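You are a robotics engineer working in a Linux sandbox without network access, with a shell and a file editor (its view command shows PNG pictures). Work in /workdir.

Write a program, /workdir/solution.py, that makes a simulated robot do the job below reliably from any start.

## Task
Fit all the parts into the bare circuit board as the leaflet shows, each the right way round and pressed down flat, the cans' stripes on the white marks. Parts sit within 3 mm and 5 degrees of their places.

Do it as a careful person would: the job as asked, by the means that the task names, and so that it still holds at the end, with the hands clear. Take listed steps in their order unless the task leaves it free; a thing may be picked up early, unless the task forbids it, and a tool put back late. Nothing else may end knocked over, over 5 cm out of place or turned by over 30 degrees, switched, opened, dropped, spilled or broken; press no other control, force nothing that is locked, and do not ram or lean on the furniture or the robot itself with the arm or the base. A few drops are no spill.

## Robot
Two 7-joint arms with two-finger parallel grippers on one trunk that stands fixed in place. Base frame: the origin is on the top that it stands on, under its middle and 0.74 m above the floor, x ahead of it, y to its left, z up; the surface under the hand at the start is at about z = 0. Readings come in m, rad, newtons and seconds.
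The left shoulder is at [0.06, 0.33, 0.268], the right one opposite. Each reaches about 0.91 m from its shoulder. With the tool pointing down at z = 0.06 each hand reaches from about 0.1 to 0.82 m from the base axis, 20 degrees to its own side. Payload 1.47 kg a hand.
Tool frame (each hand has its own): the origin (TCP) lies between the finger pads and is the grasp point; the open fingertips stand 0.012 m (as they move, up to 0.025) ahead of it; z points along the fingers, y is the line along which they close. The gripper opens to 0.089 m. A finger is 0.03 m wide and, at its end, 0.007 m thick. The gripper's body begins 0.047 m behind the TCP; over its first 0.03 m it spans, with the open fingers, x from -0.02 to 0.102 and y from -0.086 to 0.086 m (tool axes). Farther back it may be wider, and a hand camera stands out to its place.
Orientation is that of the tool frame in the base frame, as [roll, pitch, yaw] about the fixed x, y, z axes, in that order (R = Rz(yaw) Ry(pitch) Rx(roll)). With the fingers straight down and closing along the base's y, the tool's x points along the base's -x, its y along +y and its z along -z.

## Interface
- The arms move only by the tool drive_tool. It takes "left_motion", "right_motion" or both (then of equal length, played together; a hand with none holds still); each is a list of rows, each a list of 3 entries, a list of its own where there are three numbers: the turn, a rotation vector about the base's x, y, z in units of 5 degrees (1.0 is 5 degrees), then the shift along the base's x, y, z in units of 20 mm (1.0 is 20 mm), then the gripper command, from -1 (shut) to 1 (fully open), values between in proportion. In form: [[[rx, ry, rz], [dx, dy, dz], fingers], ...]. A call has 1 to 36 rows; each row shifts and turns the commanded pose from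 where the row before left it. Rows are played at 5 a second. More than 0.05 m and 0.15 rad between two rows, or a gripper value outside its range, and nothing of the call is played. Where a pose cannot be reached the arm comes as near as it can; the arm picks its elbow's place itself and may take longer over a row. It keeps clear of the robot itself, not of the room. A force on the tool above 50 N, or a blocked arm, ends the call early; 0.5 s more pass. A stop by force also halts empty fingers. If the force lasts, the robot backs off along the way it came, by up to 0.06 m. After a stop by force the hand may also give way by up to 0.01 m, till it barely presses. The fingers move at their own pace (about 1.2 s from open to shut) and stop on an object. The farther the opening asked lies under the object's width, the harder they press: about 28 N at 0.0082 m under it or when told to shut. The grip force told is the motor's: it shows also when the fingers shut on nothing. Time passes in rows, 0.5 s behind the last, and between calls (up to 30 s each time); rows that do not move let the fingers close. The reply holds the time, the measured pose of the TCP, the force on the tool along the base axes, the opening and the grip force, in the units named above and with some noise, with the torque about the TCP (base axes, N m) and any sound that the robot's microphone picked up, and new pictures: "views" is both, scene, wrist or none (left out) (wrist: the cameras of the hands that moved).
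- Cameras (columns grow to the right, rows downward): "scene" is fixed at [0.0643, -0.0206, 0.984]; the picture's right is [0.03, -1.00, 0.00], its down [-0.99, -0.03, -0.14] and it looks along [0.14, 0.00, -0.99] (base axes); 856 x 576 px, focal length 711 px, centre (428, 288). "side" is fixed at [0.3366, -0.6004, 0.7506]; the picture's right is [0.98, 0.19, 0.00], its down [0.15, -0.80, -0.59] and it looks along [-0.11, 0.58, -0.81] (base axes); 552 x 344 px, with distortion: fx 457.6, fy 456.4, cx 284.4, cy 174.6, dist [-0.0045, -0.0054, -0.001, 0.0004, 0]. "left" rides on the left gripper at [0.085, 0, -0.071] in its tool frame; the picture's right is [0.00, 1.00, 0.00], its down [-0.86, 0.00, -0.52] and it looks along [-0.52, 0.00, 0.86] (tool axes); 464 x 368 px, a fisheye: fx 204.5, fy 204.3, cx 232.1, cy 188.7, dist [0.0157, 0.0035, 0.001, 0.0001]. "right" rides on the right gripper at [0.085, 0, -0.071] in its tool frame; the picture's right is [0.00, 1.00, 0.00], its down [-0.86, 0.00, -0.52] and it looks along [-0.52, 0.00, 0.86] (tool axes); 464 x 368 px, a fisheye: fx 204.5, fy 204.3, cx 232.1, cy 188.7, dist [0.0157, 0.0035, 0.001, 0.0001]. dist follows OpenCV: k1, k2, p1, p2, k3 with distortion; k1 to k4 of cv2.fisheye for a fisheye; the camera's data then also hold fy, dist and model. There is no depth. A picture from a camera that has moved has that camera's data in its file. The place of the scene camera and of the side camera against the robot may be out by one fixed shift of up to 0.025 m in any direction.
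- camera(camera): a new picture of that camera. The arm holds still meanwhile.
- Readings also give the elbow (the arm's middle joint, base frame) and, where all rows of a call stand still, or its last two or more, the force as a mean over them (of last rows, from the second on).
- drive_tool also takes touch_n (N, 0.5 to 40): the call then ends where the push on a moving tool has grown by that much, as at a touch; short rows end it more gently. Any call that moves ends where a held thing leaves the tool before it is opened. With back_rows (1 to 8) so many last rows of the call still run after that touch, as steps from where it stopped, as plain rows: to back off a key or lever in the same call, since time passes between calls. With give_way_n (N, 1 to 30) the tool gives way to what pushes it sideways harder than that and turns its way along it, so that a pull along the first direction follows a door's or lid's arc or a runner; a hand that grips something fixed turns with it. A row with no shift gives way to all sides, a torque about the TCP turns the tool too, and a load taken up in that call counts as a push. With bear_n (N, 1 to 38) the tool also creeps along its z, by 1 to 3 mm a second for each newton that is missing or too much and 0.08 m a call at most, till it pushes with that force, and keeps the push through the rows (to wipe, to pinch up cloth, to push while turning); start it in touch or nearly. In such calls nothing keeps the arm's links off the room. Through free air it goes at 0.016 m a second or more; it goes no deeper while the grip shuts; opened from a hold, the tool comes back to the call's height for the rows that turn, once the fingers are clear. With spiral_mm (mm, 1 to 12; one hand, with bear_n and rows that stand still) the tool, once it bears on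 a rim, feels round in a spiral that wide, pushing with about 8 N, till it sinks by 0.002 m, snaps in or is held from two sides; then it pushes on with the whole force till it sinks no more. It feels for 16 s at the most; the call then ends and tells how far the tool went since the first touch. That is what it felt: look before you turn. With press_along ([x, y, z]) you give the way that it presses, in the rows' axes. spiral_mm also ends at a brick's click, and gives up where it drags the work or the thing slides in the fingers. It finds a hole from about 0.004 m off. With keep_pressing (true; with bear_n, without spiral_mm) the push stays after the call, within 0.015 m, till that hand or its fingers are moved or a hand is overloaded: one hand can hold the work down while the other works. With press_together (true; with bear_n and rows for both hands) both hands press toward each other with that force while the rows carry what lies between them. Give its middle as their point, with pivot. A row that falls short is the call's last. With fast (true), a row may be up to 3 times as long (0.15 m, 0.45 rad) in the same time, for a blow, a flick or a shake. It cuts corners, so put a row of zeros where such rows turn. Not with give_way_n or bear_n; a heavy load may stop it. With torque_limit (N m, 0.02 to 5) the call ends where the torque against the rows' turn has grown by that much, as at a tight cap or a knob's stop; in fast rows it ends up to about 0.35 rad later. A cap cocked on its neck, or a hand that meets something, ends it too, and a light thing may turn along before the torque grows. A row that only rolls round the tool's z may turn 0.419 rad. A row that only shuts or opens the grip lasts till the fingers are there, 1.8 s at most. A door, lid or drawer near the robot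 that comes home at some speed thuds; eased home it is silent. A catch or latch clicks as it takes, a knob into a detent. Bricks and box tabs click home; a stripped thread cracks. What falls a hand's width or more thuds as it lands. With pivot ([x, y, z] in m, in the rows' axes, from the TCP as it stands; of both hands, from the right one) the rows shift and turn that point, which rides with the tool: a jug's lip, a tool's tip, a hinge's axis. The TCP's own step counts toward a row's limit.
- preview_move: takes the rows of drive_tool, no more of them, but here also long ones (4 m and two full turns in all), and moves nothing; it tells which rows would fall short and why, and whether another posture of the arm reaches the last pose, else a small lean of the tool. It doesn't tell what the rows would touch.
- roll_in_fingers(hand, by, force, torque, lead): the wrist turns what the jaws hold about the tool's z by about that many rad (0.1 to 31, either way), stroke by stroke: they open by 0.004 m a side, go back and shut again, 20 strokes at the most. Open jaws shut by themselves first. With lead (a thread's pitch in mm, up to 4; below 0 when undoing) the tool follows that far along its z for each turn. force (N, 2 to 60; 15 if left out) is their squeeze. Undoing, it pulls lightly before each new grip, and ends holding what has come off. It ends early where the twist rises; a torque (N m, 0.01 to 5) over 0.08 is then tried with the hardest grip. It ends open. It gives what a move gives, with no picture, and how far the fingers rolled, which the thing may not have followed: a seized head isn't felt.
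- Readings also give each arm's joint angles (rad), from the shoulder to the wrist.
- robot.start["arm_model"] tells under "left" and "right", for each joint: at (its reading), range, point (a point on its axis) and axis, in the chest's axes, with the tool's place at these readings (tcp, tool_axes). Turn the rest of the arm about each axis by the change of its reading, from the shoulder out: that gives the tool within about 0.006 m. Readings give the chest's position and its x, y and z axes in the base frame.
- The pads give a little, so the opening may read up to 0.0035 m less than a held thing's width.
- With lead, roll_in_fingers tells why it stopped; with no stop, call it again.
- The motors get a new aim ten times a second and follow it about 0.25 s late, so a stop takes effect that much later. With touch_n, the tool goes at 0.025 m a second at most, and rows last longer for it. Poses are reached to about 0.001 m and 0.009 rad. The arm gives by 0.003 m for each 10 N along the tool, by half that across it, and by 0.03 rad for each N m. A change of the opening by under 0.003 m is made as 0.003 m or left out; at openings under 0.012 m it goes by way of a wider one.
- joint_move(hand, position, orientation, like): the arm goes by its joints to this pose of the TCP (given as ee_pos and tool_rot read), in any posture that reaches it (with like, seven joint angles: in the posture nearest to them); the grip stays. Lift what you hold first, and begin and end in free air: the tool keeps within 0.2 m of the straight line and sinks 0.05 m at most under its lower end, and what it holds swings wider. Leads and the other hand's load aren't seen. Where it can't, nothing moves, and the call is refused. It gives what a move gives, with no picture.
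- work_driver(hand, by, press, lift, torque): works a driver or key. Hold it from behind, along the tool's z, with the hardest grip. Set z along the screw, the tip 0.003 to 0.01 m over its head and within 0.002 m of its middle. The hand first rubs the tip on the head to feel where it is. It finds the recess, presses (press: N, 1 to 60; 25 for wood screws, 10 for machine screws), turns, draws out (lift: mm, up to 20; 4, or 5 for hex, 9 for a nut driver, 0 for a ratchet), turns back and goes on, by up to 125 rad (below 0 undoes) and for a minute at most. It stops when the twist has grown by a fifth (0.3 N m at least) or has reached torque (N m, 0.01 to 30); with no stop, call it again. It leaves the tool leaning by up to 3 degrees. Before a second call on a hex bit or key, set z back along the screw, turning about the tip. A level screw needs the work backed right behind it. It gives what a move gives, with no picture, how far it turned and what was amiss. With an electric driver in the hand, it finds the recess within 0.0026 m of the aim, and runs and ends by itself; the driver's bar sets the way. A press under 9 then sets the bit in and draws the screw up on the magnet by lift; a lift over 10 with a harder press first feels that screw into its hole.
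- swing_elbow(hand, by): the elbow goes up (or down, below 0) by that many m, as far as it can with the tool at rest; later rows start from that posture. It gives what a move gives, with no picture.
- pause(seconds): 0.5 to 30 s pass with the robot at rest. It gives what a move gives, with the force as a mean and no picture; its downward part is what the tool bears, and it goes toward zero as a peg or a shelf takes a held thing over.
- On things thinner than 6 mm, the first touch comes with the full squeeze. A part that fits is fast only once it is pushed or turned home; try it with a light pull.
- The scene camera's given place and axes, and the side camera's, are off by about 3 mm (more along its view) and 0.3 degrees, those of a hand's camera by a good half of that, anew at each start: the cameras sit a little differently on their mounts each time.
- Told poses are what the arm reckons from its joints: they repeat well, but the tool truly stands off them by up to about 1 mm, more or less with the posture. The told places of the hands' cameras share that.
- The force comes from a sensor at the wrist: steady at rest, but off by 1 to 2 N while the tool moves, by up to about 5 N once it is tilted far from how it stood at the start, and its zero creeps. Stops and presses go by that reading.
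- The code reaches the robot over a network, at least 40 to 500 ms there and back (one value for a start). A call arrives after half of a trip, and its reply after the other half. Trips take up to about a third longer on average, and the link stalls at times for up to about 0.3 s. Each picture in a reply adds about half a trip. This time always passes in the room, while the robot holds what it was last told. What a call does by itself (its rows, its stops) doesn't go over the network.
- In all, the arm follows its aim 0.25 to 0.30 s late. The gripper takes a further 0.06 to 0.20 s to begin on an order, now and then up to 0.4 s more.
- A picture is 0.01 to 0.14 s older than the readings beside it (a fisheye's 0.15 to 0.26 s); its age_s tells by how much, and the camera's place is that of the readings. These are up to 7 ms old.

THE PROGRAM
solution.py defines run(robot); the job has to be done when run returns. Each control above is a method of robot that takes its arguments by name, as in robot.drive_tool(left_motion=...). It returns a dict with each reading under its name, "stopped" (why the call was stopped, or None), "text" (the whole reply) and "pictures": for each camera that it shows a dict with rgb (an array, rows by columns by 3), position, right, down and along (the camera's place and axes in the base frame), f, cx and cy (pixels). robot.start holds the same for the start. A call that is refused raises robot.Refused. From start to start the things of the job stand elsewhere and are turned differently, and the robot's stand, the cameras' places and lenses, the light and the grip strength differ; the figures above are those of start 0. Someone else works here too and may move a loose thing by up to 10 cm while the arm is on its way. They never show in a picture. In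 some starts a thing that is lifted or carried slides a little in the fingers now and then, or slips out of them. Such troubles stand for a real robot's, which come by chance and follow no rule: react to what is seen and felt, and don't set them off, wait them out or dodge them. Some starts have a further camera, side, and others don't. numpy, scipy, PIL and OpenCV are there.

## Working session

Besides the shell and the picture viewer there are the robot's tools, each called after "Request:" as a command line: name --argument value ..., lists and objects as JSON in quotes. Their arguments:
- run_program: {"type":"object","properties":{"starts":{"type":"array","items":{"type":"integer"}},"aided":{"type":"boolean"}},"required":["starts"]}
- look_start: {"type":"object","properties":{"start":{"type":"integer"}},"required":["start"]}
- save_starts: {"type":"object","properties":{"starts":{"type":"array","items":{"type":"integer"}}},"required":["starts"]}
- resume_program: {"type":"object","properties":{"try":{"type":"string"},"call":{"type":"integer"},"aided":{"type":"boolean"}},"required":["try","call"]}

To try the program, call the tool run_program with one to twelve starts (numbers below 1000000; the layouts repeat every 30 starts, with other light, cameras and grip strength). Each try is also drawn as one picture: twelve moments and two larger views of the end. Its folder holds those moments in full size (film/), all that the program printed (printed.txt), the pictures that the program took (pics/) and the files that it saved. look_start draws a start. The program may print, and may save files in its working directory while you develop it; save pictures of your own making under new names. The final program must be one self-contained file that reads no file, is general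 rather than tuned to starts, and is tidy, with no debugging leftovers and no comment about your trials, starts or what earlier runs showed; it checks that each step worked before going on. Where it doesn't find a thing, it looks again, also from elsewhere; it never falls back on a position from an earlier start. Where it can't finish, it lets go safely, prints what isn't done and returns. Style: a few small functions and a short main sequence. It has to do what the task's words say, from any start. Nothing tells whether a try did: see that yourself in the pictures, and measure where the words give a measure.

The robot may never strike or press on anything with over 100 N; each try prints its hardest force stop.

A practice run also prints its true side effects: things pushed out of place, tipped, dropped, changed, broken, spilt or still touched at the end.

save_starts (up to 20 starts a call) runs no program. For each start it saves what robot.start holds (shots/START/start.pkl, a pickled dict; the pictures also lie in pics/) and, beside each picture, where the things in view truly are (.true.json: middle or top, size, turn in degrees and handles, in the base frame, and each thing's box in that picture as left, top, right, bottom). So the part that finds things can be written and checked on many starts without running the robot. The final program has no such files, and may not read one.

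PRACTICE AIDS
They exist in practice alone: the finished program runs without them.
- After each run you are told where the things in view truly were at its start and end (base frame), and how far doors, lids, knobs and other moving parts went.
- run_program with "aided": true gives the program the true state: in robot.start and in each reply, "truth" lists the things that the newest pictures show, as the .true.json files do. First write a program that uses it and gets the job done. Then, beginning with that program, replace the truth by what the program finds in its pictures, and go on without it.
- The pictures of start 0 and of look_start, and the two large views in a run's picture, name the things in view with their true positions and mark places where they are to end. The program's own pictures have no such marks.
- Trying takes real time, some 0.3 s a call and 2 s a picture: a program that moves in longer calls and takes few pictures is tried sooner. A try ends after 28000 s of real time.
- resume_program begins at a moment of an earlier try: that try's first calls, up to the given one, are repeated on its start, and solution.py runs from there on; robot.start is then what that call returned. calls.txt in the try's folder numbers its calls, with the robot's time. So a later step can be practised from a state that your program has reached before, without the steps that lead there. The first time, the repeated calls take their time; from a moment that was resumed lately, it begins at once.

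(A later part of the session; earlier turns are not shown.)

```bash
cd /workdir && wc -l src/* && cat src/a_kit.py src/b_view.py
```

```text
  241 src/a_kit.py
  181 src/b_view.py
   91 src/c_board.py
  155 src/d_find.py
  163 src/e_hand.py
   85 src/f_bench.py
   97 src/g_grip.py
  138 src/h_insert.py
  158 src/i_fallen.py
   46 src/j_job.py
 1355 total
"""Fit the parts into the circuit board in the leaflet's order, guided by the hand cameras.

Lengths are in metres, except in the drawings of the kit, which are in millimetres. A part's
frame has x to its right, y to its back and z up, from the middle of its pins on its underside;
the board's frame has the same axes, from the middle of its top.
"""
import contextlib
import copy
import functools
import itertools
from collections import namedtuple

import cv2
import numpy as np
from scipy.ndimage import gaussian_filter
from scipy.optimize import least_squares
from scipy.spatial import ConvexHull
from scipy.spatial.transform import Rotation

MM = 0.001
X, Y, Z = np.eye(3)
HUB = np.array([0.27, 0, 0.13])  # a place for the tool in easy reach of both hands, and above all parts
SHOULDERS = {1: np.array([0.06, 0.33]), -1: np.array([0.06, -0.33])}
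FEET = [*SHOULDERS.values(), np.zeros(2)]  # where the two arms and the trunk stand on the bench


# ---------------------------------------------------------------- poses

def pose(place=(0, 0, 0), axes=np.eye(3)):
    matrix = np.eye(4)
    matrix[:3, :3], matrix[:3, 3] = axes, place
    return matrix


def turn(axis, degrees):
    return Rotation.from_rotvec(np.radians(degrees) * np.asarray(axis)).as_matrix()


def turn_between(start, end):
    return Rotation.from_matrix(end[:3, :3] @ start[:3, :3].T).as_rotvec()


def nudged(frame, step, about=None):
    """The frame shifted by step[:3] and turned by step[3:] about a point, by default its origin."""
    about = frame[:3, 3] if about is None else about
    axes = Rotation.from_rotvec(step[3:]).as_matrix()
    return pose(about + step[:3] - axes @ about, axes) @ frame


def carried(frame, points):
    return np.asarray(points) @ frame[:3, :3].T + frame[:3, 3]


def unit(vectors):
    return vectors / np.linalg.norm(vectors, axis=-1, keepdims=True)


def degrees_between(start, end):
    return np.degrees(np.linalg.norm(turn_between(start, end)))


def righting(up):
    """The least turn that brings a direction upright."""
    return Rotation.align_vectors([Z], [up])[0]


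inverse = np.linalg.inv


# ---------------------------------------------------------------- the kit

Solid = namedtuple("Solid", "material normals offsets faces corners")
MATERIALS = dict(black=(36, 36, 39), metal=(175, 177, 182), blue=(32, 80, 155), yellow=(185, 175, 62),
                 green=(45, 115, 72), red=(150, 42, 48), orange=(175, 92, 33), brown=(88, 64, 58),
                 copper=(122, 72, 37), tan=(140, 128, 80), shaded=(85, 85, 88))
SIGHTS = np.array([turn(Z, 137.5 * n) @ turn(Y, np.degrees(np.arccos(z))) @ Z
                   for n, z in enumerate(np.linspace(-0.995, 0.995, 200))])
PIN = 6 * MM


def prism(material, outline, low, high, axis=2):
    """A convex solid: an anticlockwise outline drawn out along an axis. Round sides are one face."""
    outline = np.array(outline, float)
    count = len(outline)
    sides = unit((np.roll(outline, -1, 0) - outline) @ [[0, -1], [1, 0]])
    normals = np.vstack([np.c_[sides, np.zeros(count)], -Z, Z])
    offsets = np.r_[(sides * outline).sum(1), -low, high]
    faces = np.r_[np.arange(count) * (count == 4), 4, 5]
    corners = np.array([(*point, height) for point in outline for height in (low, high)])
    return Solid(material, np.roll(normals, axis + 1, 1), offsets * MM, faces, np.roll(corners, axis + 1, 1) * MM)


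def box(material, x, y, z):
    """A box; each side is given as a range, or as a width about the middle."""
    (x0, x1), (y0, y1) = (side if isinstance(side, tuple) else (-side / 2, side / 2) for side in (x, y))
    return prism(material, [(x0, y0), (x1, y0), (x1, y1), (x0, y1)], *z)


def arc(radius, degrees=range(0, 360, 15), middle=(0, 0)):
    return middle + radius * np.c_[np.cos(np.radians(degrees)), np.sin(np.radians(degrees))]


def can(material, radius, height):
    return [prism(material, arc(radius), 0, height),
            prism("metal", arc(0.8 * radius), height - 1, height + 0.1),
            prism("metal", arc(radius + 0.2, range(-122, -57, 16)), 0.11 * height, height - 0.3)]


def hull(corners):
    planes = np.unique(ConvexHull(corners).equations.round(6), axis=0)
    return Solid(None, planes[:, :3], -planes[:, 3], np.zeros(len(planes), int), corners)


def gaps(points, things):
    """For each point: how far it lies outside the nearest of some things, each a convex solid and its pose."""
    return np.min([(carried(inverse(frame), points) @ solid.normals.T - solid.offsets).max(-1)
                   for solid, frame in things], axis=0)


def cast(solids, frame, origin, rays):
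    """For each ray: the face that it meets first (6 numbers a solid, -1 for none) and its distance."""
    local = inverse(frame)
    origin, rays = carried(local, origin), (rays.reshape(-1, 3) @ local[:3, :3].T).astype(np.float32)
    face, depth = np.full(len(rays), -1), np.full(len(rays), np.inf, np.float32)
    for number, solid in enumerate(solids):
        slope = solid.normals.astype(np.float32) @ rays.T + 1e-9
        distance = (solid.offsets - solid.normals @ origin).astype(np.float32)[:, None] / slope
        entries = np.where(slope < 0, distance, 0)
        entry = entries.max(0)
        hit = np.flatnonzero((entry < np.where(slope > 0, distance, np.inf).min(0)) & (entry < depth) & (entry > 0))
        face[hit], depth[hit] = 6 * number + solid.faces[entries[:, hit].argmax(0)], entry[hit]
    return face, depth


def facing_grid(middle, ahead, radius, step):
    """A square of points across a line of sight, set askew so that no edge runs along its rows."""
    across = turn(ahead, 27) @ unit(np.cross(ahead, np.eye(3)[np.abs(ahead).argmin()]))
    axes = np.array([across, np.cross(ahead, across)])
    ticks = np.arange(-radius, radius + step, step)
    return middle + np.dstack(np.meshgrid(ticks, ticks)) @ axes, axes


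class Kind:
    """A kind of part: its body, its pins, and how far above its underside the fingertips go."""

    def __init__(self, name, body, pins, tip, pin_width=1.0, rolls=False):
        self.name, self.body, self.tip, self.rolls = name, body, tip * MM, rolls
        self.pins = np.array([(x, y, 0) for x, y in pins]) * MM
        self.whole = body + [box("metal", (x - pin_width / 2, x + pin_width / 2), (y - 0.5, y + 0.5), (-PIN / MM, 0))
                             for x, y in pins]
        self.materials = sorted({solid.material for solid in body})
        self.hull = hull(np.vstack([solid.corners for solid in body]))
        self.low, self.high = self.hull.corners.min(0), self.hull.corners.max(0)
        self.size, self.middle = self.high - self.low, (self.high + self.low) / 2
        self.radius = np.linalg.norm(self.hull.corners - self.middle, axis=1).max()

    def looks(self):
        """For each of the SIGHTS: evenly spread points of the body that show, their materials, and each one's area."""
        step = self.radius / 11
        materials = np.array([self.materials.index(solid.material) for solid in self.body] + [-1])
        points, shown = [], []
        for sight in SIGHTS:
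            eye = self.middle + 0.15 * sight
            rays = unit(facing_grid(self.middle, -sight, self.radius, step)[0].reshape(-1, 3) - eye)
            face, depth = cast(self.body, pose(), eye, rays)
            order = np.argsort(depth)
            points.append(eye + rays[order] * np.minimum(depth[order], 0.15 + self.radius)[:, None])
            shown.append(materials[face[order] // 6])
        count = (np.array(shown) >= 0).sum(1).max()
        return np.array(points, np.float32)[:, :count], np.array(shown)[:, :count], (step / MM) ** 2

    def rests(self):
        """The ways to rest on level ground, standing in holes first: which way is up, and the height of the middle."""
        shell, rests = hull(np.vstack([solid.corners for solid in self.whole])), []
        for height, *down in sorted(zip(shell.offsets - shell.normals @ self.middle, *shell.normals.T)):
            up = -np.array(down)
            if gaps(self.middle - height * up, [(shell, pose())]) < 0.4 * MM and all(up @ old < 0.95 for old, _ in rests):
                rests.append((up, height))
        return [(Z, self.middle[2]), *rests]


RELAY = Kind("relay", [box("blue", 19, 15.4, (0, 15.5))], [(-6, 6), (7, 0), (-6, -6)], 3)
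BUZZER = Kind("buzzer", [prism("black", arc(6), 0, 9.5), prism("metal", arc(1, range(0, 360, 45)), 9, 9.6)],
              [(-3.8, 0), (3.8, 0)], 2, rolls=True)
SMALL_TRANSFORMER = Kind("small transformer", [
    box("black", 18, 16, (0, 3)), box("blue", 19, 6, (3, 18)), box("yellow", 12.5, 14.5, (4.5, 15))],
    [(0, 6), (-6, -6), (6, -6)], 4)
TERMINAL = Kind("terminal", [box("green", 16, 12, (0, 17))]
                + [prism("metal", arc(2.3, range(0, 360, 30), (x, 0)), 16, 17.1) for x in (-3.8, 3.8)]
                + [box("black", (x - 2.2, x + 2.2), (-6.1, -5), (2.3, 7.3)) for x in (-3.8, 3.8)],
                [(-3.8, 0), (3.8, 0)], 4)
FILM = Kind("film capacitor", [box("red", 24.8, 9.2, (0.6, 19))], [(-11, 0), (11, 0)], 5)
FUSE = Kind("fuse", [box("orange", 19, 5, (0, 10)), box("orange", 19, 6, (10, 12.5))],
            [(-4.6, 0), (4.6, 0)], 3.5, pin_width=5)
BLACK_CAN = Kind("black can", can("black", 8, 26.3), [(0, 3.75), (0, -3.75)], 10, rolls=True)
CARD = Kind("control card", [
    box("green", 40, 1.6, (3.5, 28)), box("black", 34, 4, (0, 3.5)),
    box("black", (-14, 2), (-3.5, -0.8), (12, 20)), box("blue", (7.5, 16.5), (-5, -0.8), (14.5, 23.5))],
    [(-15, 0), (-10, 0), (15, 0)], 16)
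HEAT_SINK = Kind("heat sink", [box("metal", 56, (-3.5, -0.5), (0, 38))]
                 + [box("shaded", (x - 0.6, x + 0.6), (-0.5, 8.5), (0, 38)) for x in np.linspace(-27.4, 27.4, 11)]
                 + [box("shaded", 54, (-0.5, -0.4), (0, 37.8))]
                 + [box("black", (x - 5, x + 5), (-8, -3.5), (4, 13)) for x in (-17, 0, 17)],
                 [(-24, 0), (24, 0), (0, -7)], 22)
BROWN_CAN = Kind("brown can", can("brown", 12.5, 39.3), [(0, 5), (0, -5)], 22, rolls=True)
INDUCTOR = Kind("inductor", [box("tan", 16, 26, (0, 2))]
                + [prism("copper", arc(r, middle=(0, 19.5)), -x, x, axis=0) for r, x in ((17.6, 4), (15.3, 7.2))],
                [(0, 10), (0, -10)], 15)
LARGE_TRANSFORMER = Kind("large transformer", [
    box("black", 36, 38, (0, 4)), box("yellow", 42, 15, (1.5, 42)), box("yellow", 29, 33, (10, 34)),
    box("black", 33, 35, (34, 35.5)), box("metal", 32, 9, (41, 42.1))],
    [(-10, 16), (10, 16), (-15, -16), (-5, -16), (5, -16), (15, -16)], 18)
STRIPED = (BLACK_CAN, BROWN_CAN)
KEYED = (RELAY, SMALL_TRANSFORMER, LARGE_TRANSFORMER)  # these look alike from front and back, but their pins don't

Site = namedtuple("Site", "name kind x y z")
LEAFLET = [
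    Site("K1", RELAY, 82, -38, 0), Site("BZ", BUZZER, -26, -28, 0),
    Site("T2", SMALL_TRANSFORMER, -52, -38, 0), Site("J1", TERMINAL, -84, -38, 0),
    Site("C5", FILM, 46, -19, 0), Site("C6", FILM, 46, -42, 0),
    Site("F1", FUSE, -84, 34, 8), Site("F2", FUSE, -84, 8, 8),
    Site("C1", BLACK_CAN, -52, 40, 0), Site("C2", BLACK_CAN, -52, 16, 0), Site("C3", BLACK_CAN, -52, -8, 0),
    Site("U1", CARD, 4, -42, 0),
    Site("Q1", HEAT_SINK, -4, 44, 0), Site("Q2", HEAT_SINK, 64, 44, 0),
    Site("C4", BROWN_CAN, 46, 10, 0), Site("L1", INDUCTOR, 84, 4, 0),
    Site("T1", LARGE_TRANSFORMER, -4, 3, 0)]
MAT_TOP, BOARD_TOP = 14 * MM, 20 * MM
BOARD_SIZE = (200 * MM, 110 * MM)
HOLDER = ([box(None, 242, 146, (-20, 0))]
          + [box(None, (x - 9, x + 9), (y - 4, y + 4), (0, 6)) for x in (-106, 106) for y in (-22, 24)]
          + [box(None, (-96, -72), (y - 4, y + 4), (0, 8)) for y in (8, 34)])


def seat(site):
    """A site's pose on the board."""
    return pose(np.array([site.x, site.y, site.z]) * MM)


PADS = np.vstack([carried(seat(site), site.kind.pins) for site in LEAFLET if not site.z])


# ---------------------------------------------------------------- pictures

def blur(image, sigma):
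    return cv2.GaussianBlur(image.astype(np.float32), (0, 0), sigma)


def colour_bins(rgb):
    return (np.log1p(np.clip(rgb, 0, 255) / 12) * 15.4).astype(int) @ [48 * 48, 48, 1]


def colour_density(colours):
    counts = np.bincount(colour_bins(colours).ravel(), minlength=48 ** 3).reshape(48, 48, 48)
    return gaussian_filter((counts / counts.sum()).astype(np.float32), 1.0).ravel()


def material_density(material, ground):
    """The colours that a material takes on in light and shade, with gloss, and blurred into its ground."""
    lit = np.geomspace(0.3, 1.5, 24)[:, None] * MATERIALS[material]
    cast_on = [lit * tint for tint in (1, (1.05, 1, 0.95), (0.95, 1, 1.05), (ground / ground.mean()) ** 0.6)]
    return colour_density(np.array([(colours + gloss) * (1 - mix) + mix * ground
                                    for colours in cast_on for gloss in (-4, 5) for mix in (0, 0.02, 0.1, 0.2)]))


def told_pose(picture):
    axes = Rotation.from_matrix(np.column_stack([picture["right"], picture["down"], picture["along"]]))
    return pose(picture["position"], axes.as_matrix())


class View:
    """A picture of a fisheye hand camera, taken with the tool at a pose; mount is the camera's pose on the tool."""

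    def __init__(self, picture, tool, mount):
        self.rgb, self.dist = picture["rgb"].astype(np.float32), np.r_[1, picture["dist"]][::-1]
        self.focus, self.centre = np.array([picture["f"], picture["fy"]]), np.array([picture["cx"], picture["cy"]])
        self.tool = tool
        self.remount(mount)
        self.open = np.zeros(self.rgb.shape[:2], np.uint8)
        cv2.circle(self.open[1:-1], self.centre.astype(int), int(0.47 * self.rgb.shape[1]), 1, -1)

    def remount(self, mount):
        frame = self.tool @ mount
        self.place, self.axes = frame[:3, 3], frame[:3, :3]
        return self

    def pixels(self, points):
        local = (points - self.place) @ self.axes
        aside = np.hypot(local[..., :1], local[..., 1:2]) + 1e-12
        angle = np.arctan2(aside, local[..., 2:])
        return self.centre + self.focus * local[..., :2] * angle * np.polyval(self.dist, angle ** 2) / aside

    def cells(self, points):
        columns, rows = np.moveaxis(self.pixels(points).round().astype(int), -1, 0)
        return rows.clip(0, self.open.shape[0] - 1), columns.clip(0, self.open.shape[1] - 1)

    def sample(self, points):
        """The colours seen at a grid of points."""
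        return cv2.remap(self.rgb, self.pixels(points).astype(np.float32), None, cv2.INTER_CUBIC)

    def covers(self, points):
        return self.open[self.cells(points)] > 0

    def without(self, things):
        """This view with known things, each a convex solid and its pose, masked out."""
        view = copy.copy(self)
        view.open = self.open.copy()
        for solid, frame in things:
            outline = cv2.convexHull(self.pixels(carried(frame, solid.corners)).round().astype(np.int32))
            cv2.fillConvexPoly(view.open, outline, 0)
        return view

    def weighed(self, kind, spot=None):
        """This view with its evidence: per material of a part and pixel, how much likelier the colour is on it
        than on the ground around a spot, or anywhere. A last layer is empty."""
        ground = self.open > 0
        if spot is not None:
            inner = 1.3 * self.focus[0] * kind.radius / np.linalg.norm(spot - self.place)
            away = np.hypot(*(np.indices(ground.shape).T - self.pixels(spot)[::-1]).T)
            ground &= (away > inner) & (away < inner + 30)
        ground = np.vstack([self.rgb[ground][::3], [90, 90, 90]])
        own = [material_density(material, np.median(ground, 0) + 1) for material in kind.materials]
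        rival = colour_density(np.multiply.outer([1, 0.8, 0.6], ground)) + 0.05 * sum(own) + 1e-4
        bins, view = colour_bins(self.rgb), copy.copy(self)
        layers = [np.log(np.minimum(0.15 + (density + 5e-5) / rival, 7))[bins] * self.open for density in own]
        view.evidence = np.array(layers + [0 * layers[0]])
        return view


def agreement(kind, frames, views):
    """For each pose of a part: how well the views show its materials there, in about square millimetres."""
    points, materials, area = kind.looks
    axes, places = frames[:, :3, :3], frames[:, :3, 3]
    total = 0
    for view in views:
        eyes = np.einsum("nji,nj->ni", axes, view.place - places) - kind.middle
        sight = (eyes @ SIGHTS.T).argmax(1)
        rows, columns = view.cells(points[sight] @ axes.transpose(0, 2, 1) + places[:, None])
        total += view.evidence[materials[sight], rows, columns].sum(1)
    return total * area / len(views)


def drawing(solids, frame, view, points):
    """The picture at a grid of points, the same with each face of a part evenly shaded, the faces, and their depths."""
    seen, shown = view.sample(points), view.covers(points)
    face, depth = (layer.reshape(shown.shape) for layer in cast(solids, frame, view.place, unit(points - view.place)))
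    drawn = np.zeros_like(seen)
    for number in np.unique(face):
        mask = (face == number) & shown
        shade = blur(seen * mask[..., None], 4) / (blur(mask, 4)[..., None] + 1e-6)
        drawn += blur(face == number, 1.5)[..., None] * shade
    return seen, drawn, face, depth


def likeness(kind, frames, views, solids):
    """For some poses of a part at one spot: how well its colours show there, and the same less what a drawing of
    its solids leaves unexplained; both per area of the part."""
    middle = carried(frames[0], kind.middle)
    materials = np.array([kind.materials.index(solid.material) for solid in kind.body] + [-1] * (len(kind.pins) + 1))
    colours, errors, area = np.zeros((3, len(frames)))
    for view in views:
        points, _ = facing_grid(middle, unit(middle - view.place), kind.radius + 6 * MM, 0.5 * MM)
        shown, cells = view.covers(points), view.cells(points)
        for number, frame in enumerate(frames):
            seen, drawn, face, _ = drawing(solids, frame, view, points)
            colours[number] += view.evidence[(materials[face // 6], *cells)].sum()
            errors[number] += np.log1p(((seen - drawn) ** 2).mean(-1) / 40)[shown].sum()
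            area[number] += (face >= 0).sum()
    return colours / area, (colours - 2 * errors) / area.mean()


def edge_equations(kind, frame, view):
    """Normal equations for the step of a part's pose that lays its drawn edges on the picture's."""
    step, middle = 0.35 * MM, carried(frame, kind.middle)
    ahead = unit(middle - view.place)
    points, axes = facing_grid(middle, ahead, kind.radius + 3 * MM, step)
    seen, drawn, face, depth = drawing(kind.body, frame, view, points)
    depth = cv2.erode(np.minimum(depth, 9), np.ones((5, 5)))
    edges = blur(cv2.Laplacian(face.astype(np.float32), -1) != 0, 1) > 0.05
    use = edges & (depth < 9) & (blur(view.covers(points), 1.5) > 0.98)
    slope = np.stack(np.gradient(drawn, step, axis=(1, 0)), -1)[use] @ axes
    ray, error = unit(points[use] - view.place)[:, None], (drawn - seen)[use]
    slope -= (slope * ray).sum(-1, keepdims=True) / (ray @ ahead)[..., None] * ahead
    arm = view.place + ray * depth[use][:, None, None] - middle
    weight = 1 / np.sqrt(150 + (error ** 2).mean(-1, keepdims=True)) / 5
    rows = (np.concatenate([slope, np.cross(arm, slope)], -1) * weight[..., None]).reshape(-1, 6)
    return rows.T @ rows, rows.T @ (error * weight).ravel()


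def in_units(spread):
    """A pose's doubt, given along (mm) and about (degrees) the base axes, in metres and radians."""
    return np.array(spread) * np.repeat([MM, np.radians(1)], 3)


def refine(kind, frame, views, spread):
    """A part's pose fitted to its edges in the views."""
    prior, total = np.diag(in_units(spread) ** -2), np.zeros(6)
    for _ in range(14):
        matrices, sides = zip(*(edge_equations(kind, frame, view) for view in views))
        step = 1.3 * np.linalg.solve(sum(matrices) + prior, sum(sides) - prior @ total)
        frame, total = nudged(frame, step, carried(frame, kind.middle)), total + step
        if np.linalg.norm(step[:3]) + np.linalg.norm(step[3:]) * kind.radius < 0.03 * MM:
            break
    return frame


def climb(kind, frames, views, spread, keep):
    """The most agreeing of some poses, each bettered by ever smaller random steps; best first, with their scores."""
    random = np.random.default_rng(0)
    frames = frames[np.argsort(-agreement(kind, frames, views))[:keep]]
    for scale in np.geomspace(1, 0.15, 10):
        steps = scale * in_units(spread) * random.normal(size=(len(frames), 24, 6))
        steps[:, 0] = 0
        axes = Rotation.from_rotvec(steps[..., 3:].reshape(-1, 3)).as_matrix().reshape(-1, 24, 3, 3)
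        trials = np.repeat(frames[:, None], 24, 1)
        trials[..., :3, :3] = axes @ trials[..., :3, :3]
        trials[..., :3, 3] += steps[..., :3] + (frames[:, None] - trials)[..., :3, :3] @ kind.middle
        scores = agreement(kind, trials.reshape(-1, 4, 4), views).reshape(-1, 24)
        frames = trials[np.arange(len(frames)), scores.argmax(1)]
    order = np.argsort(-scores.max(1))
    return frames[order], scores.max(1)[order]
```

```bash
cd /workdir && cat src/c_board.py src/d_find.py
```

```text
# ---------------------------------------------------------------- the board

def level_grid(middle, radius, step):
    ticks = np.arange(-round(radius / step), round(radius / step) + 1) * step
    return middle + np.dstack(np.meshgrid(ticks, ticks)) @ np.array([X, Y])


def peak(scores):
    """The best score of a map, and its (column, row) from the map's middle, to a part of a cell."""
    row, column = np.unravel_index(scores.argmax(), scores.shape)
    place = np.array([column, row], float)
    for axis, (line, at) in enumerate([(scores[row], column), (scores[:, column], row)]):
        if 0 < at < len(line) - 1:
            before, top, after = line[at - 1:at + 2]
            place[axis] += (before - after) / (2 * (before - 2 * top + after) - 1e-9)
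    return scores.max(), place - (np.array(scores.shape[::-1]) - 1) / 2


def seen_pads(view, board, reach):
    """The solder pads that show within reach of where they should be, and their pixels."""
    step = 0.2 * MM
    radius = np.linalg.norm(level_grid(0, 2.4 * MM, step), axis=-1)
    ring = blur((radius > 1 * MM) & (radius < 2.1 * MM), 1.5)
    found, pixels = [], []
    for pad in PADS:
        patch = carried(board, level_grid(pad, 2.4 * MM + reach, step))
        if view.covers(patch).all():
            score, place = peak(cv2.matchTemplate(view.sample(patch)[..., 0].copy(), ring, cv2.TM_CCOEFF_NORMED))
            if score > 0.6 and np.abs(place).max() * step < reach - step:
                found.append(pad)
                pixels.append(view.pixels(carried(board, pad + np.r_[place * step, 0])))
    return np.reshape(found, (-1, 3)), np.reshape(pixels, (-1, 2))


def fit_board(views, board, mount, reaches, doubt):
    """The board's pose and the camera's mount from the pads in the views, and how many pads agree.

    doubt scales how far the mount may change: 1 to calibrate, near 0 to keep it."""
    spread = doubt * np.repeat([4 * MM, np.radians(0.4)], 3)
    step = np.zeros(12)

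    def moved(step):
        return nudged(board, step[:6]), nudged(mount, step[6:])

    def errors(step, seen):
        frame, camera = moved(step)
        misses = [(view.remount(camera).pixels(carried(frame, points)) - pixels).ravel()
                  for view, (points, pixels) in zip(views, seen)]
        level = np.r_[(frame[2, 3] - BOARD_TOP) / MM, frame[:2, 2] / 0.01]
        return np.concatenate([0.3 * step[6:] / spread, 0.3 * level, *misses])

    for reach in reaches:
        seen = [seen_pads(view.remount(moved(step)[1]), moved(step)[0], reach) for view in views]
        step = least_squares(errors, step, loss="cauchy", f_scale=0.5, x_scale=MM, args=[seen]).x
    return *moved(step), int((np.abs(errors(step, seen)[9:]).reshape(-1, 2).max(1) < 0.6).sum())


def patches(views, height, test):
    """The pose and sides of each level patch at a height whose colour passes a test in all near views."""
    step = 1.5 * MM
    points = level_grid(HUB * [1, 1, 0] + height * Z, 0.54, step)
    shown, failed = np.zeros((2, *points.shape[:2]), bool)
    for view in views:
        near = view.covers(points) & (np.linalg.norm((points - view.place)[..., :2], axis=-1) < 0.22)
        shown |= near
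        failed |= near & ~test(*np.moveaxis(view.sample(points), -1, 0))
    mask = (blur(shown & ~failed, 1.5) > 0.4).astype(np.uint8)
    for outline in cv2.findContours(mask, cv2.RETR_EXTERNAL, cv2.CHAIN_APPROX_SIMPLE)[0]:
        centre, sides, angle = cv2.minAreaRect(outline)
        axes = turn(Z, angle + 90 * (sides[0] < sides[1]))
        yield pose(points[0, 0] + np.r_[centre, 0] * step, axes), np.sort(sides)[::-1] * step


def find_board(view, mount):
    """The bare board's pose, from its green face and its pads; None if it doesn't show."""
    for frame, sides in patches([view], BOARD_TOP, lambda r, g, b: (g > 1.2 * b) & (g > 1.5 * r)):
        if np.abs(sides - BOARD_SIZE).max() < 12 * MM:
            fits = [fit_board([view], frame @ pose(axes=turn(Z, half)), mount, (4 * MM, 2 * MM), 0.01)
                    for half in (0, 180)]
            board, _, count = max(fits, key=lambda fit: fit[2])
            if count >= 10:
                return board
    return None


def find_mats(views):
    return [(box(None, *sides / MM, (-MAT_TOP / MM, 0)), frame)
            for frame, sides in patches(views, MAT_TOP, lambda r, g, b: (r > 1.25 * g) & (b > 0.95 * g))
            if sides.min() > 0.08]


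# ---------------------------------------------------------------- finding parts

def views_of(kind, spot, views):
    """The nearest views that show a spot, weighed for a part there."""
    away = {view: np.linalg.norm(view.place - spot) for view in views if view.covers(spot)}
    near = [view for view in sorted(away, key=away.get)[:4] if away[view] < 1.35 * min(away.values())]
    return [view.weighed(kind, spot) for view in near]


def likely_spots(kind, views, points, allowed, count):
    """The points of a level grid around which the views show most of a kind's materials."""
    total, weights = 0, 1e-9
    for view in views:
        cells = view.cells(points)
        weight = view.open[cells] / np.linalg.norm(points - view.place, axis=-1) ** 4
        total, weights = total + weight * view.weighed(kind).evidence.max(0)[cells], weights + weight
    size = kind.radius / np.linalg.norm(points[0, 1] - points[0, 0])
    total = blur(total / weights * allowed, 0.4 * size)
    tops = (total == cv2.dilate(total, np.ones((int(size) * 2 + 1,) * 2))) & (total > 0.1)
    return points[tops][np.argsort(-total[tops])[:count]]


def placings(kind, directions, middle, reach):
    """A part in some directions, with its middle at or near a point."""
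    ticks = (-reach, 0, reach)
    return np.array([pose(middle + [x, y, 0] - axes @ kind.middle, axes)
                     for axes in directions for x in ticks for y in ticks])


def all_round(directions):
    return [turn(Z, yaw) @ axes for yaw in range(0, 360, 15) for axes in directions]


def showing(kind, score):
    """A score as a share of what a part gets that shows clearly."""
    _, materials, area = kind.looks
    return score / (1.9 * area * (materials >= 0).sum(1).mean())


def stand_at(kind, spot, views, board):
    """A part that stands in a mat near a spot: its best pose that faces as the board does and its best of all,
    and how well each shows."""
    middle = np.r_[spot[:2], board[2, 3] - BOARD_TOP + MAT_TOP + kind.middle[2]]
    square = turn(Z, np.degrees(np.arctan2(board[1, 0], board[0, 0])))
    guesses = placings(kind, all_round([square]), middle, 0.25 * kind.radius)
    climbs = [climb(kind, guesses[:9], views, (2, 2, 0, 0, 0, 0), 3), climb(kind, guesses, views, (2, 2, 0, 0, 0, 8), 6)]
    return [frames[0] for frames, _ in climbs], np.array([showing(kind, scores[0]) for _, scores in climbs])


def find_standing(kind, views, mats, board):
    """The rough pose of a part that stands in a mat; None if none shows."""
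    points = level_grid(HUB * [1, 1, 0] + (MAT_TOP + 0.7 * kind.size[2]) * Z, 0.54, 3 * MM)
    on_mat = gaps(points * [1, 1, 0] + MAT_TOP * Z, mats) < 5 * MM
    best, found = 0.15, None
    for spot in likely_spots(kind, views, points, on_mat, 4):
        near = views_of(kind, spot, views)
        if near:
            frames, scores = stand_at(kind, spot, near, board)
            if scores.max() > best:
                best, found = scores.max(), frames[int(scores[1] > scores[0] + 0.15)]
    return found


def confirm_standing(kind, seen, view, board):
    """The exact pose of a part that was seen in a mat, from a close view; None if it isn't there.
    It is taken to face as the board does unless the view shows that it doesn't."""
    middle = carried(seen, kind.middle)
    views, ahead = [view.weighed(kind, middle)], unit((middle - view.place) * [1, 1, 0])
    (square, free), _ = stand_at(kind, middle, views, board)
    steps = max(round(kind.radius / (12 * MM)), 1)
    frames = [refine(kind, free, views, (2, 2, 0.01, 0.01, 0.01, 10))]
    frames += [refine(kind, pose(step * 2.5 * MM * ahead) @ square, views, (2, 2, 0.01, 0.01, 0.01, 0.01))
               for step in range(-steps, steps + 1)]
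    colours, scores = likeness(kind, frames, views, kind.body)
    scores[0] -= 0.2
    best = scores.argmax()
    return frames[best] if colours[best] > 0.1 else None


def roll_of_can(kind, frame, view):
    """The pose of a can in the fingers, which may have rolled and slid down in them."""
    views = [view.weighed(kind, carried(frame, kind.middle))]
    guesses = [frame @ pose(-slide * MM * Z, turn(Z, roll)) for slide in range(-1, 9) for roll in range(-60, 61, 4)]
    frames, _ = climb(kind, np.array(guesses), views, (0, 0, 1, 0, 0, 3), 4)
    return refine(kind, frames[0], views, (0.3, 0.3, 3, 0.1, 0.1, 10))


def ground_under(points, ground):
    """The height of the ground under some points."""
    tops = [carried(frame, solid.corners)[:, 2].max() for solid, frame in ground]
    return np.max([top * (gaps(points * [1, 1, 0] + (top - 2 * MM) * Z, [thing]) < 0)
                   for top, thing in zip(tops, ground)], axis=0)


def lie_at(kind, middle, views, keep):
    """Poses of a part that lies in any way about a point, the most agreeing first, and their scores."""
    guesses = placings(kind, all_round([righting(up).as_matrix() for up, _ in kind.rests]), middle, 0.25 * kind.radius)
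    return climb(kind, guesses, views, (2, 2, 2, 6, 6, 8), keep)


def find_lying(kind, views, ground):
    """The places where a part seems to lie, the likeliest first."""
    points = level_grid(HUB * [1, 1, 0], 0.54, 3 * MM)
    off_robot = np.min([np.linalg.norm(points[..., :2] - foot, axis=-1) for foot in FEET], axis=0) > 0.075
    points[..., 2] = ground_under(points, ground) + kind.size.min() / 2
    found = []
    for spot in likely_spots(kind, views, points, off_robot, 6):
        near = views_of(kind, spot, views)
        if near:
            frames, scores = lie_at(kind, spot, near, 8)
            found.append((showing(kind, scores[0]), *carried(frames[0], kind.middle)))
    return [np.array(middle) for score, *middle in sorted(found, reverse=True) if score > 0.15]


def middle_of(kind, spot, views):
    """The point near a spot at which the views agree in showing a kind's materials."""
    points = np.array([level_grid(spot + rise * MM * Z, 25 * MM, 2.5 * MM) for rise in range(-10, 40, 2)])
    sigma = 0.4 * views[0].focus[0] * kind.radius / np.linalg.norm(views[0].place - spot)
    total = sum(blur(view.evidence[:-1].max(0), sigma)[view.cells(points)] for view in views)
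    return points.reshape(-1, 3)[total.argmax()]


def settled(kind, frame, ground):
    """A part's pose laid flat on the ground, in the nearest of its rests."""
    middle = carried(frame, kind.middle)
    height = middle[2] - ground_under(middle, ground)
    up, rest = max(kind.rests, key=lambda rest: rest[0] @ frame[2, :3] - abs(rest[1] - height))
    return nudged(frame, np.r_[0, 0, rest - height, righting(frame[:3, :3] @ up).as_rotvec()], middle)


def confirm_lying(kind, spot, views, ground):
    """The exact pose of a part that lies near a spot, from close views; None if it isn't there.
    It is taken to lie flat unless the views show that it doesn't."""
    views = [view.weighed(kind, spot) for view in views]
    distinct = []
    for frame in lie_at(kind, middle_of(kind, spot, views), views, 60)[0]:
        if len(distinct) < 8 and all(degrees_between(frame, other) > 30 for other in distinct):
            distinct.append(frame)
    frames = [refine(kind, frame, views, (3, 3, 3, 10, 10, 10)) for frame in distinct]
    frames += [refine(kind, settled(kind, frame, ground), views, (3, 3, 0.3, 0.01, 0.01, 10)) for frame in frames]
    colours, scores = likeness(kind, frames, views, kind.whole)
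    scores[len(distinct):] += 0.1
    best = scores.argmax()
    return frames[best] if colours[best] > 0.3 else None


def confirm_held(kind, frame, ahead, views):
    """The exact pose of a part in the other hand, which points ahead; the part may have slid, and a can rolled."""
    views = [view.weighed(kind, carried(frame, kind.middle)) for view in views]
    guesses = [pose(slide * MM * ahead) @ frame @ pose(axes=turn(Z, roll))
               for slide in range(-2, 12, 2) for roll in range(0, 360, 8 if kind in STRIPED else 360)]
    frames, _ = climb(kind, np.array(guesses), views, (1, 1, 1, 1.5, 1.5, 1.5), 6)
    return refine(kind, frames[0], views, (2, 2, 2, 4, 4, 4))
```

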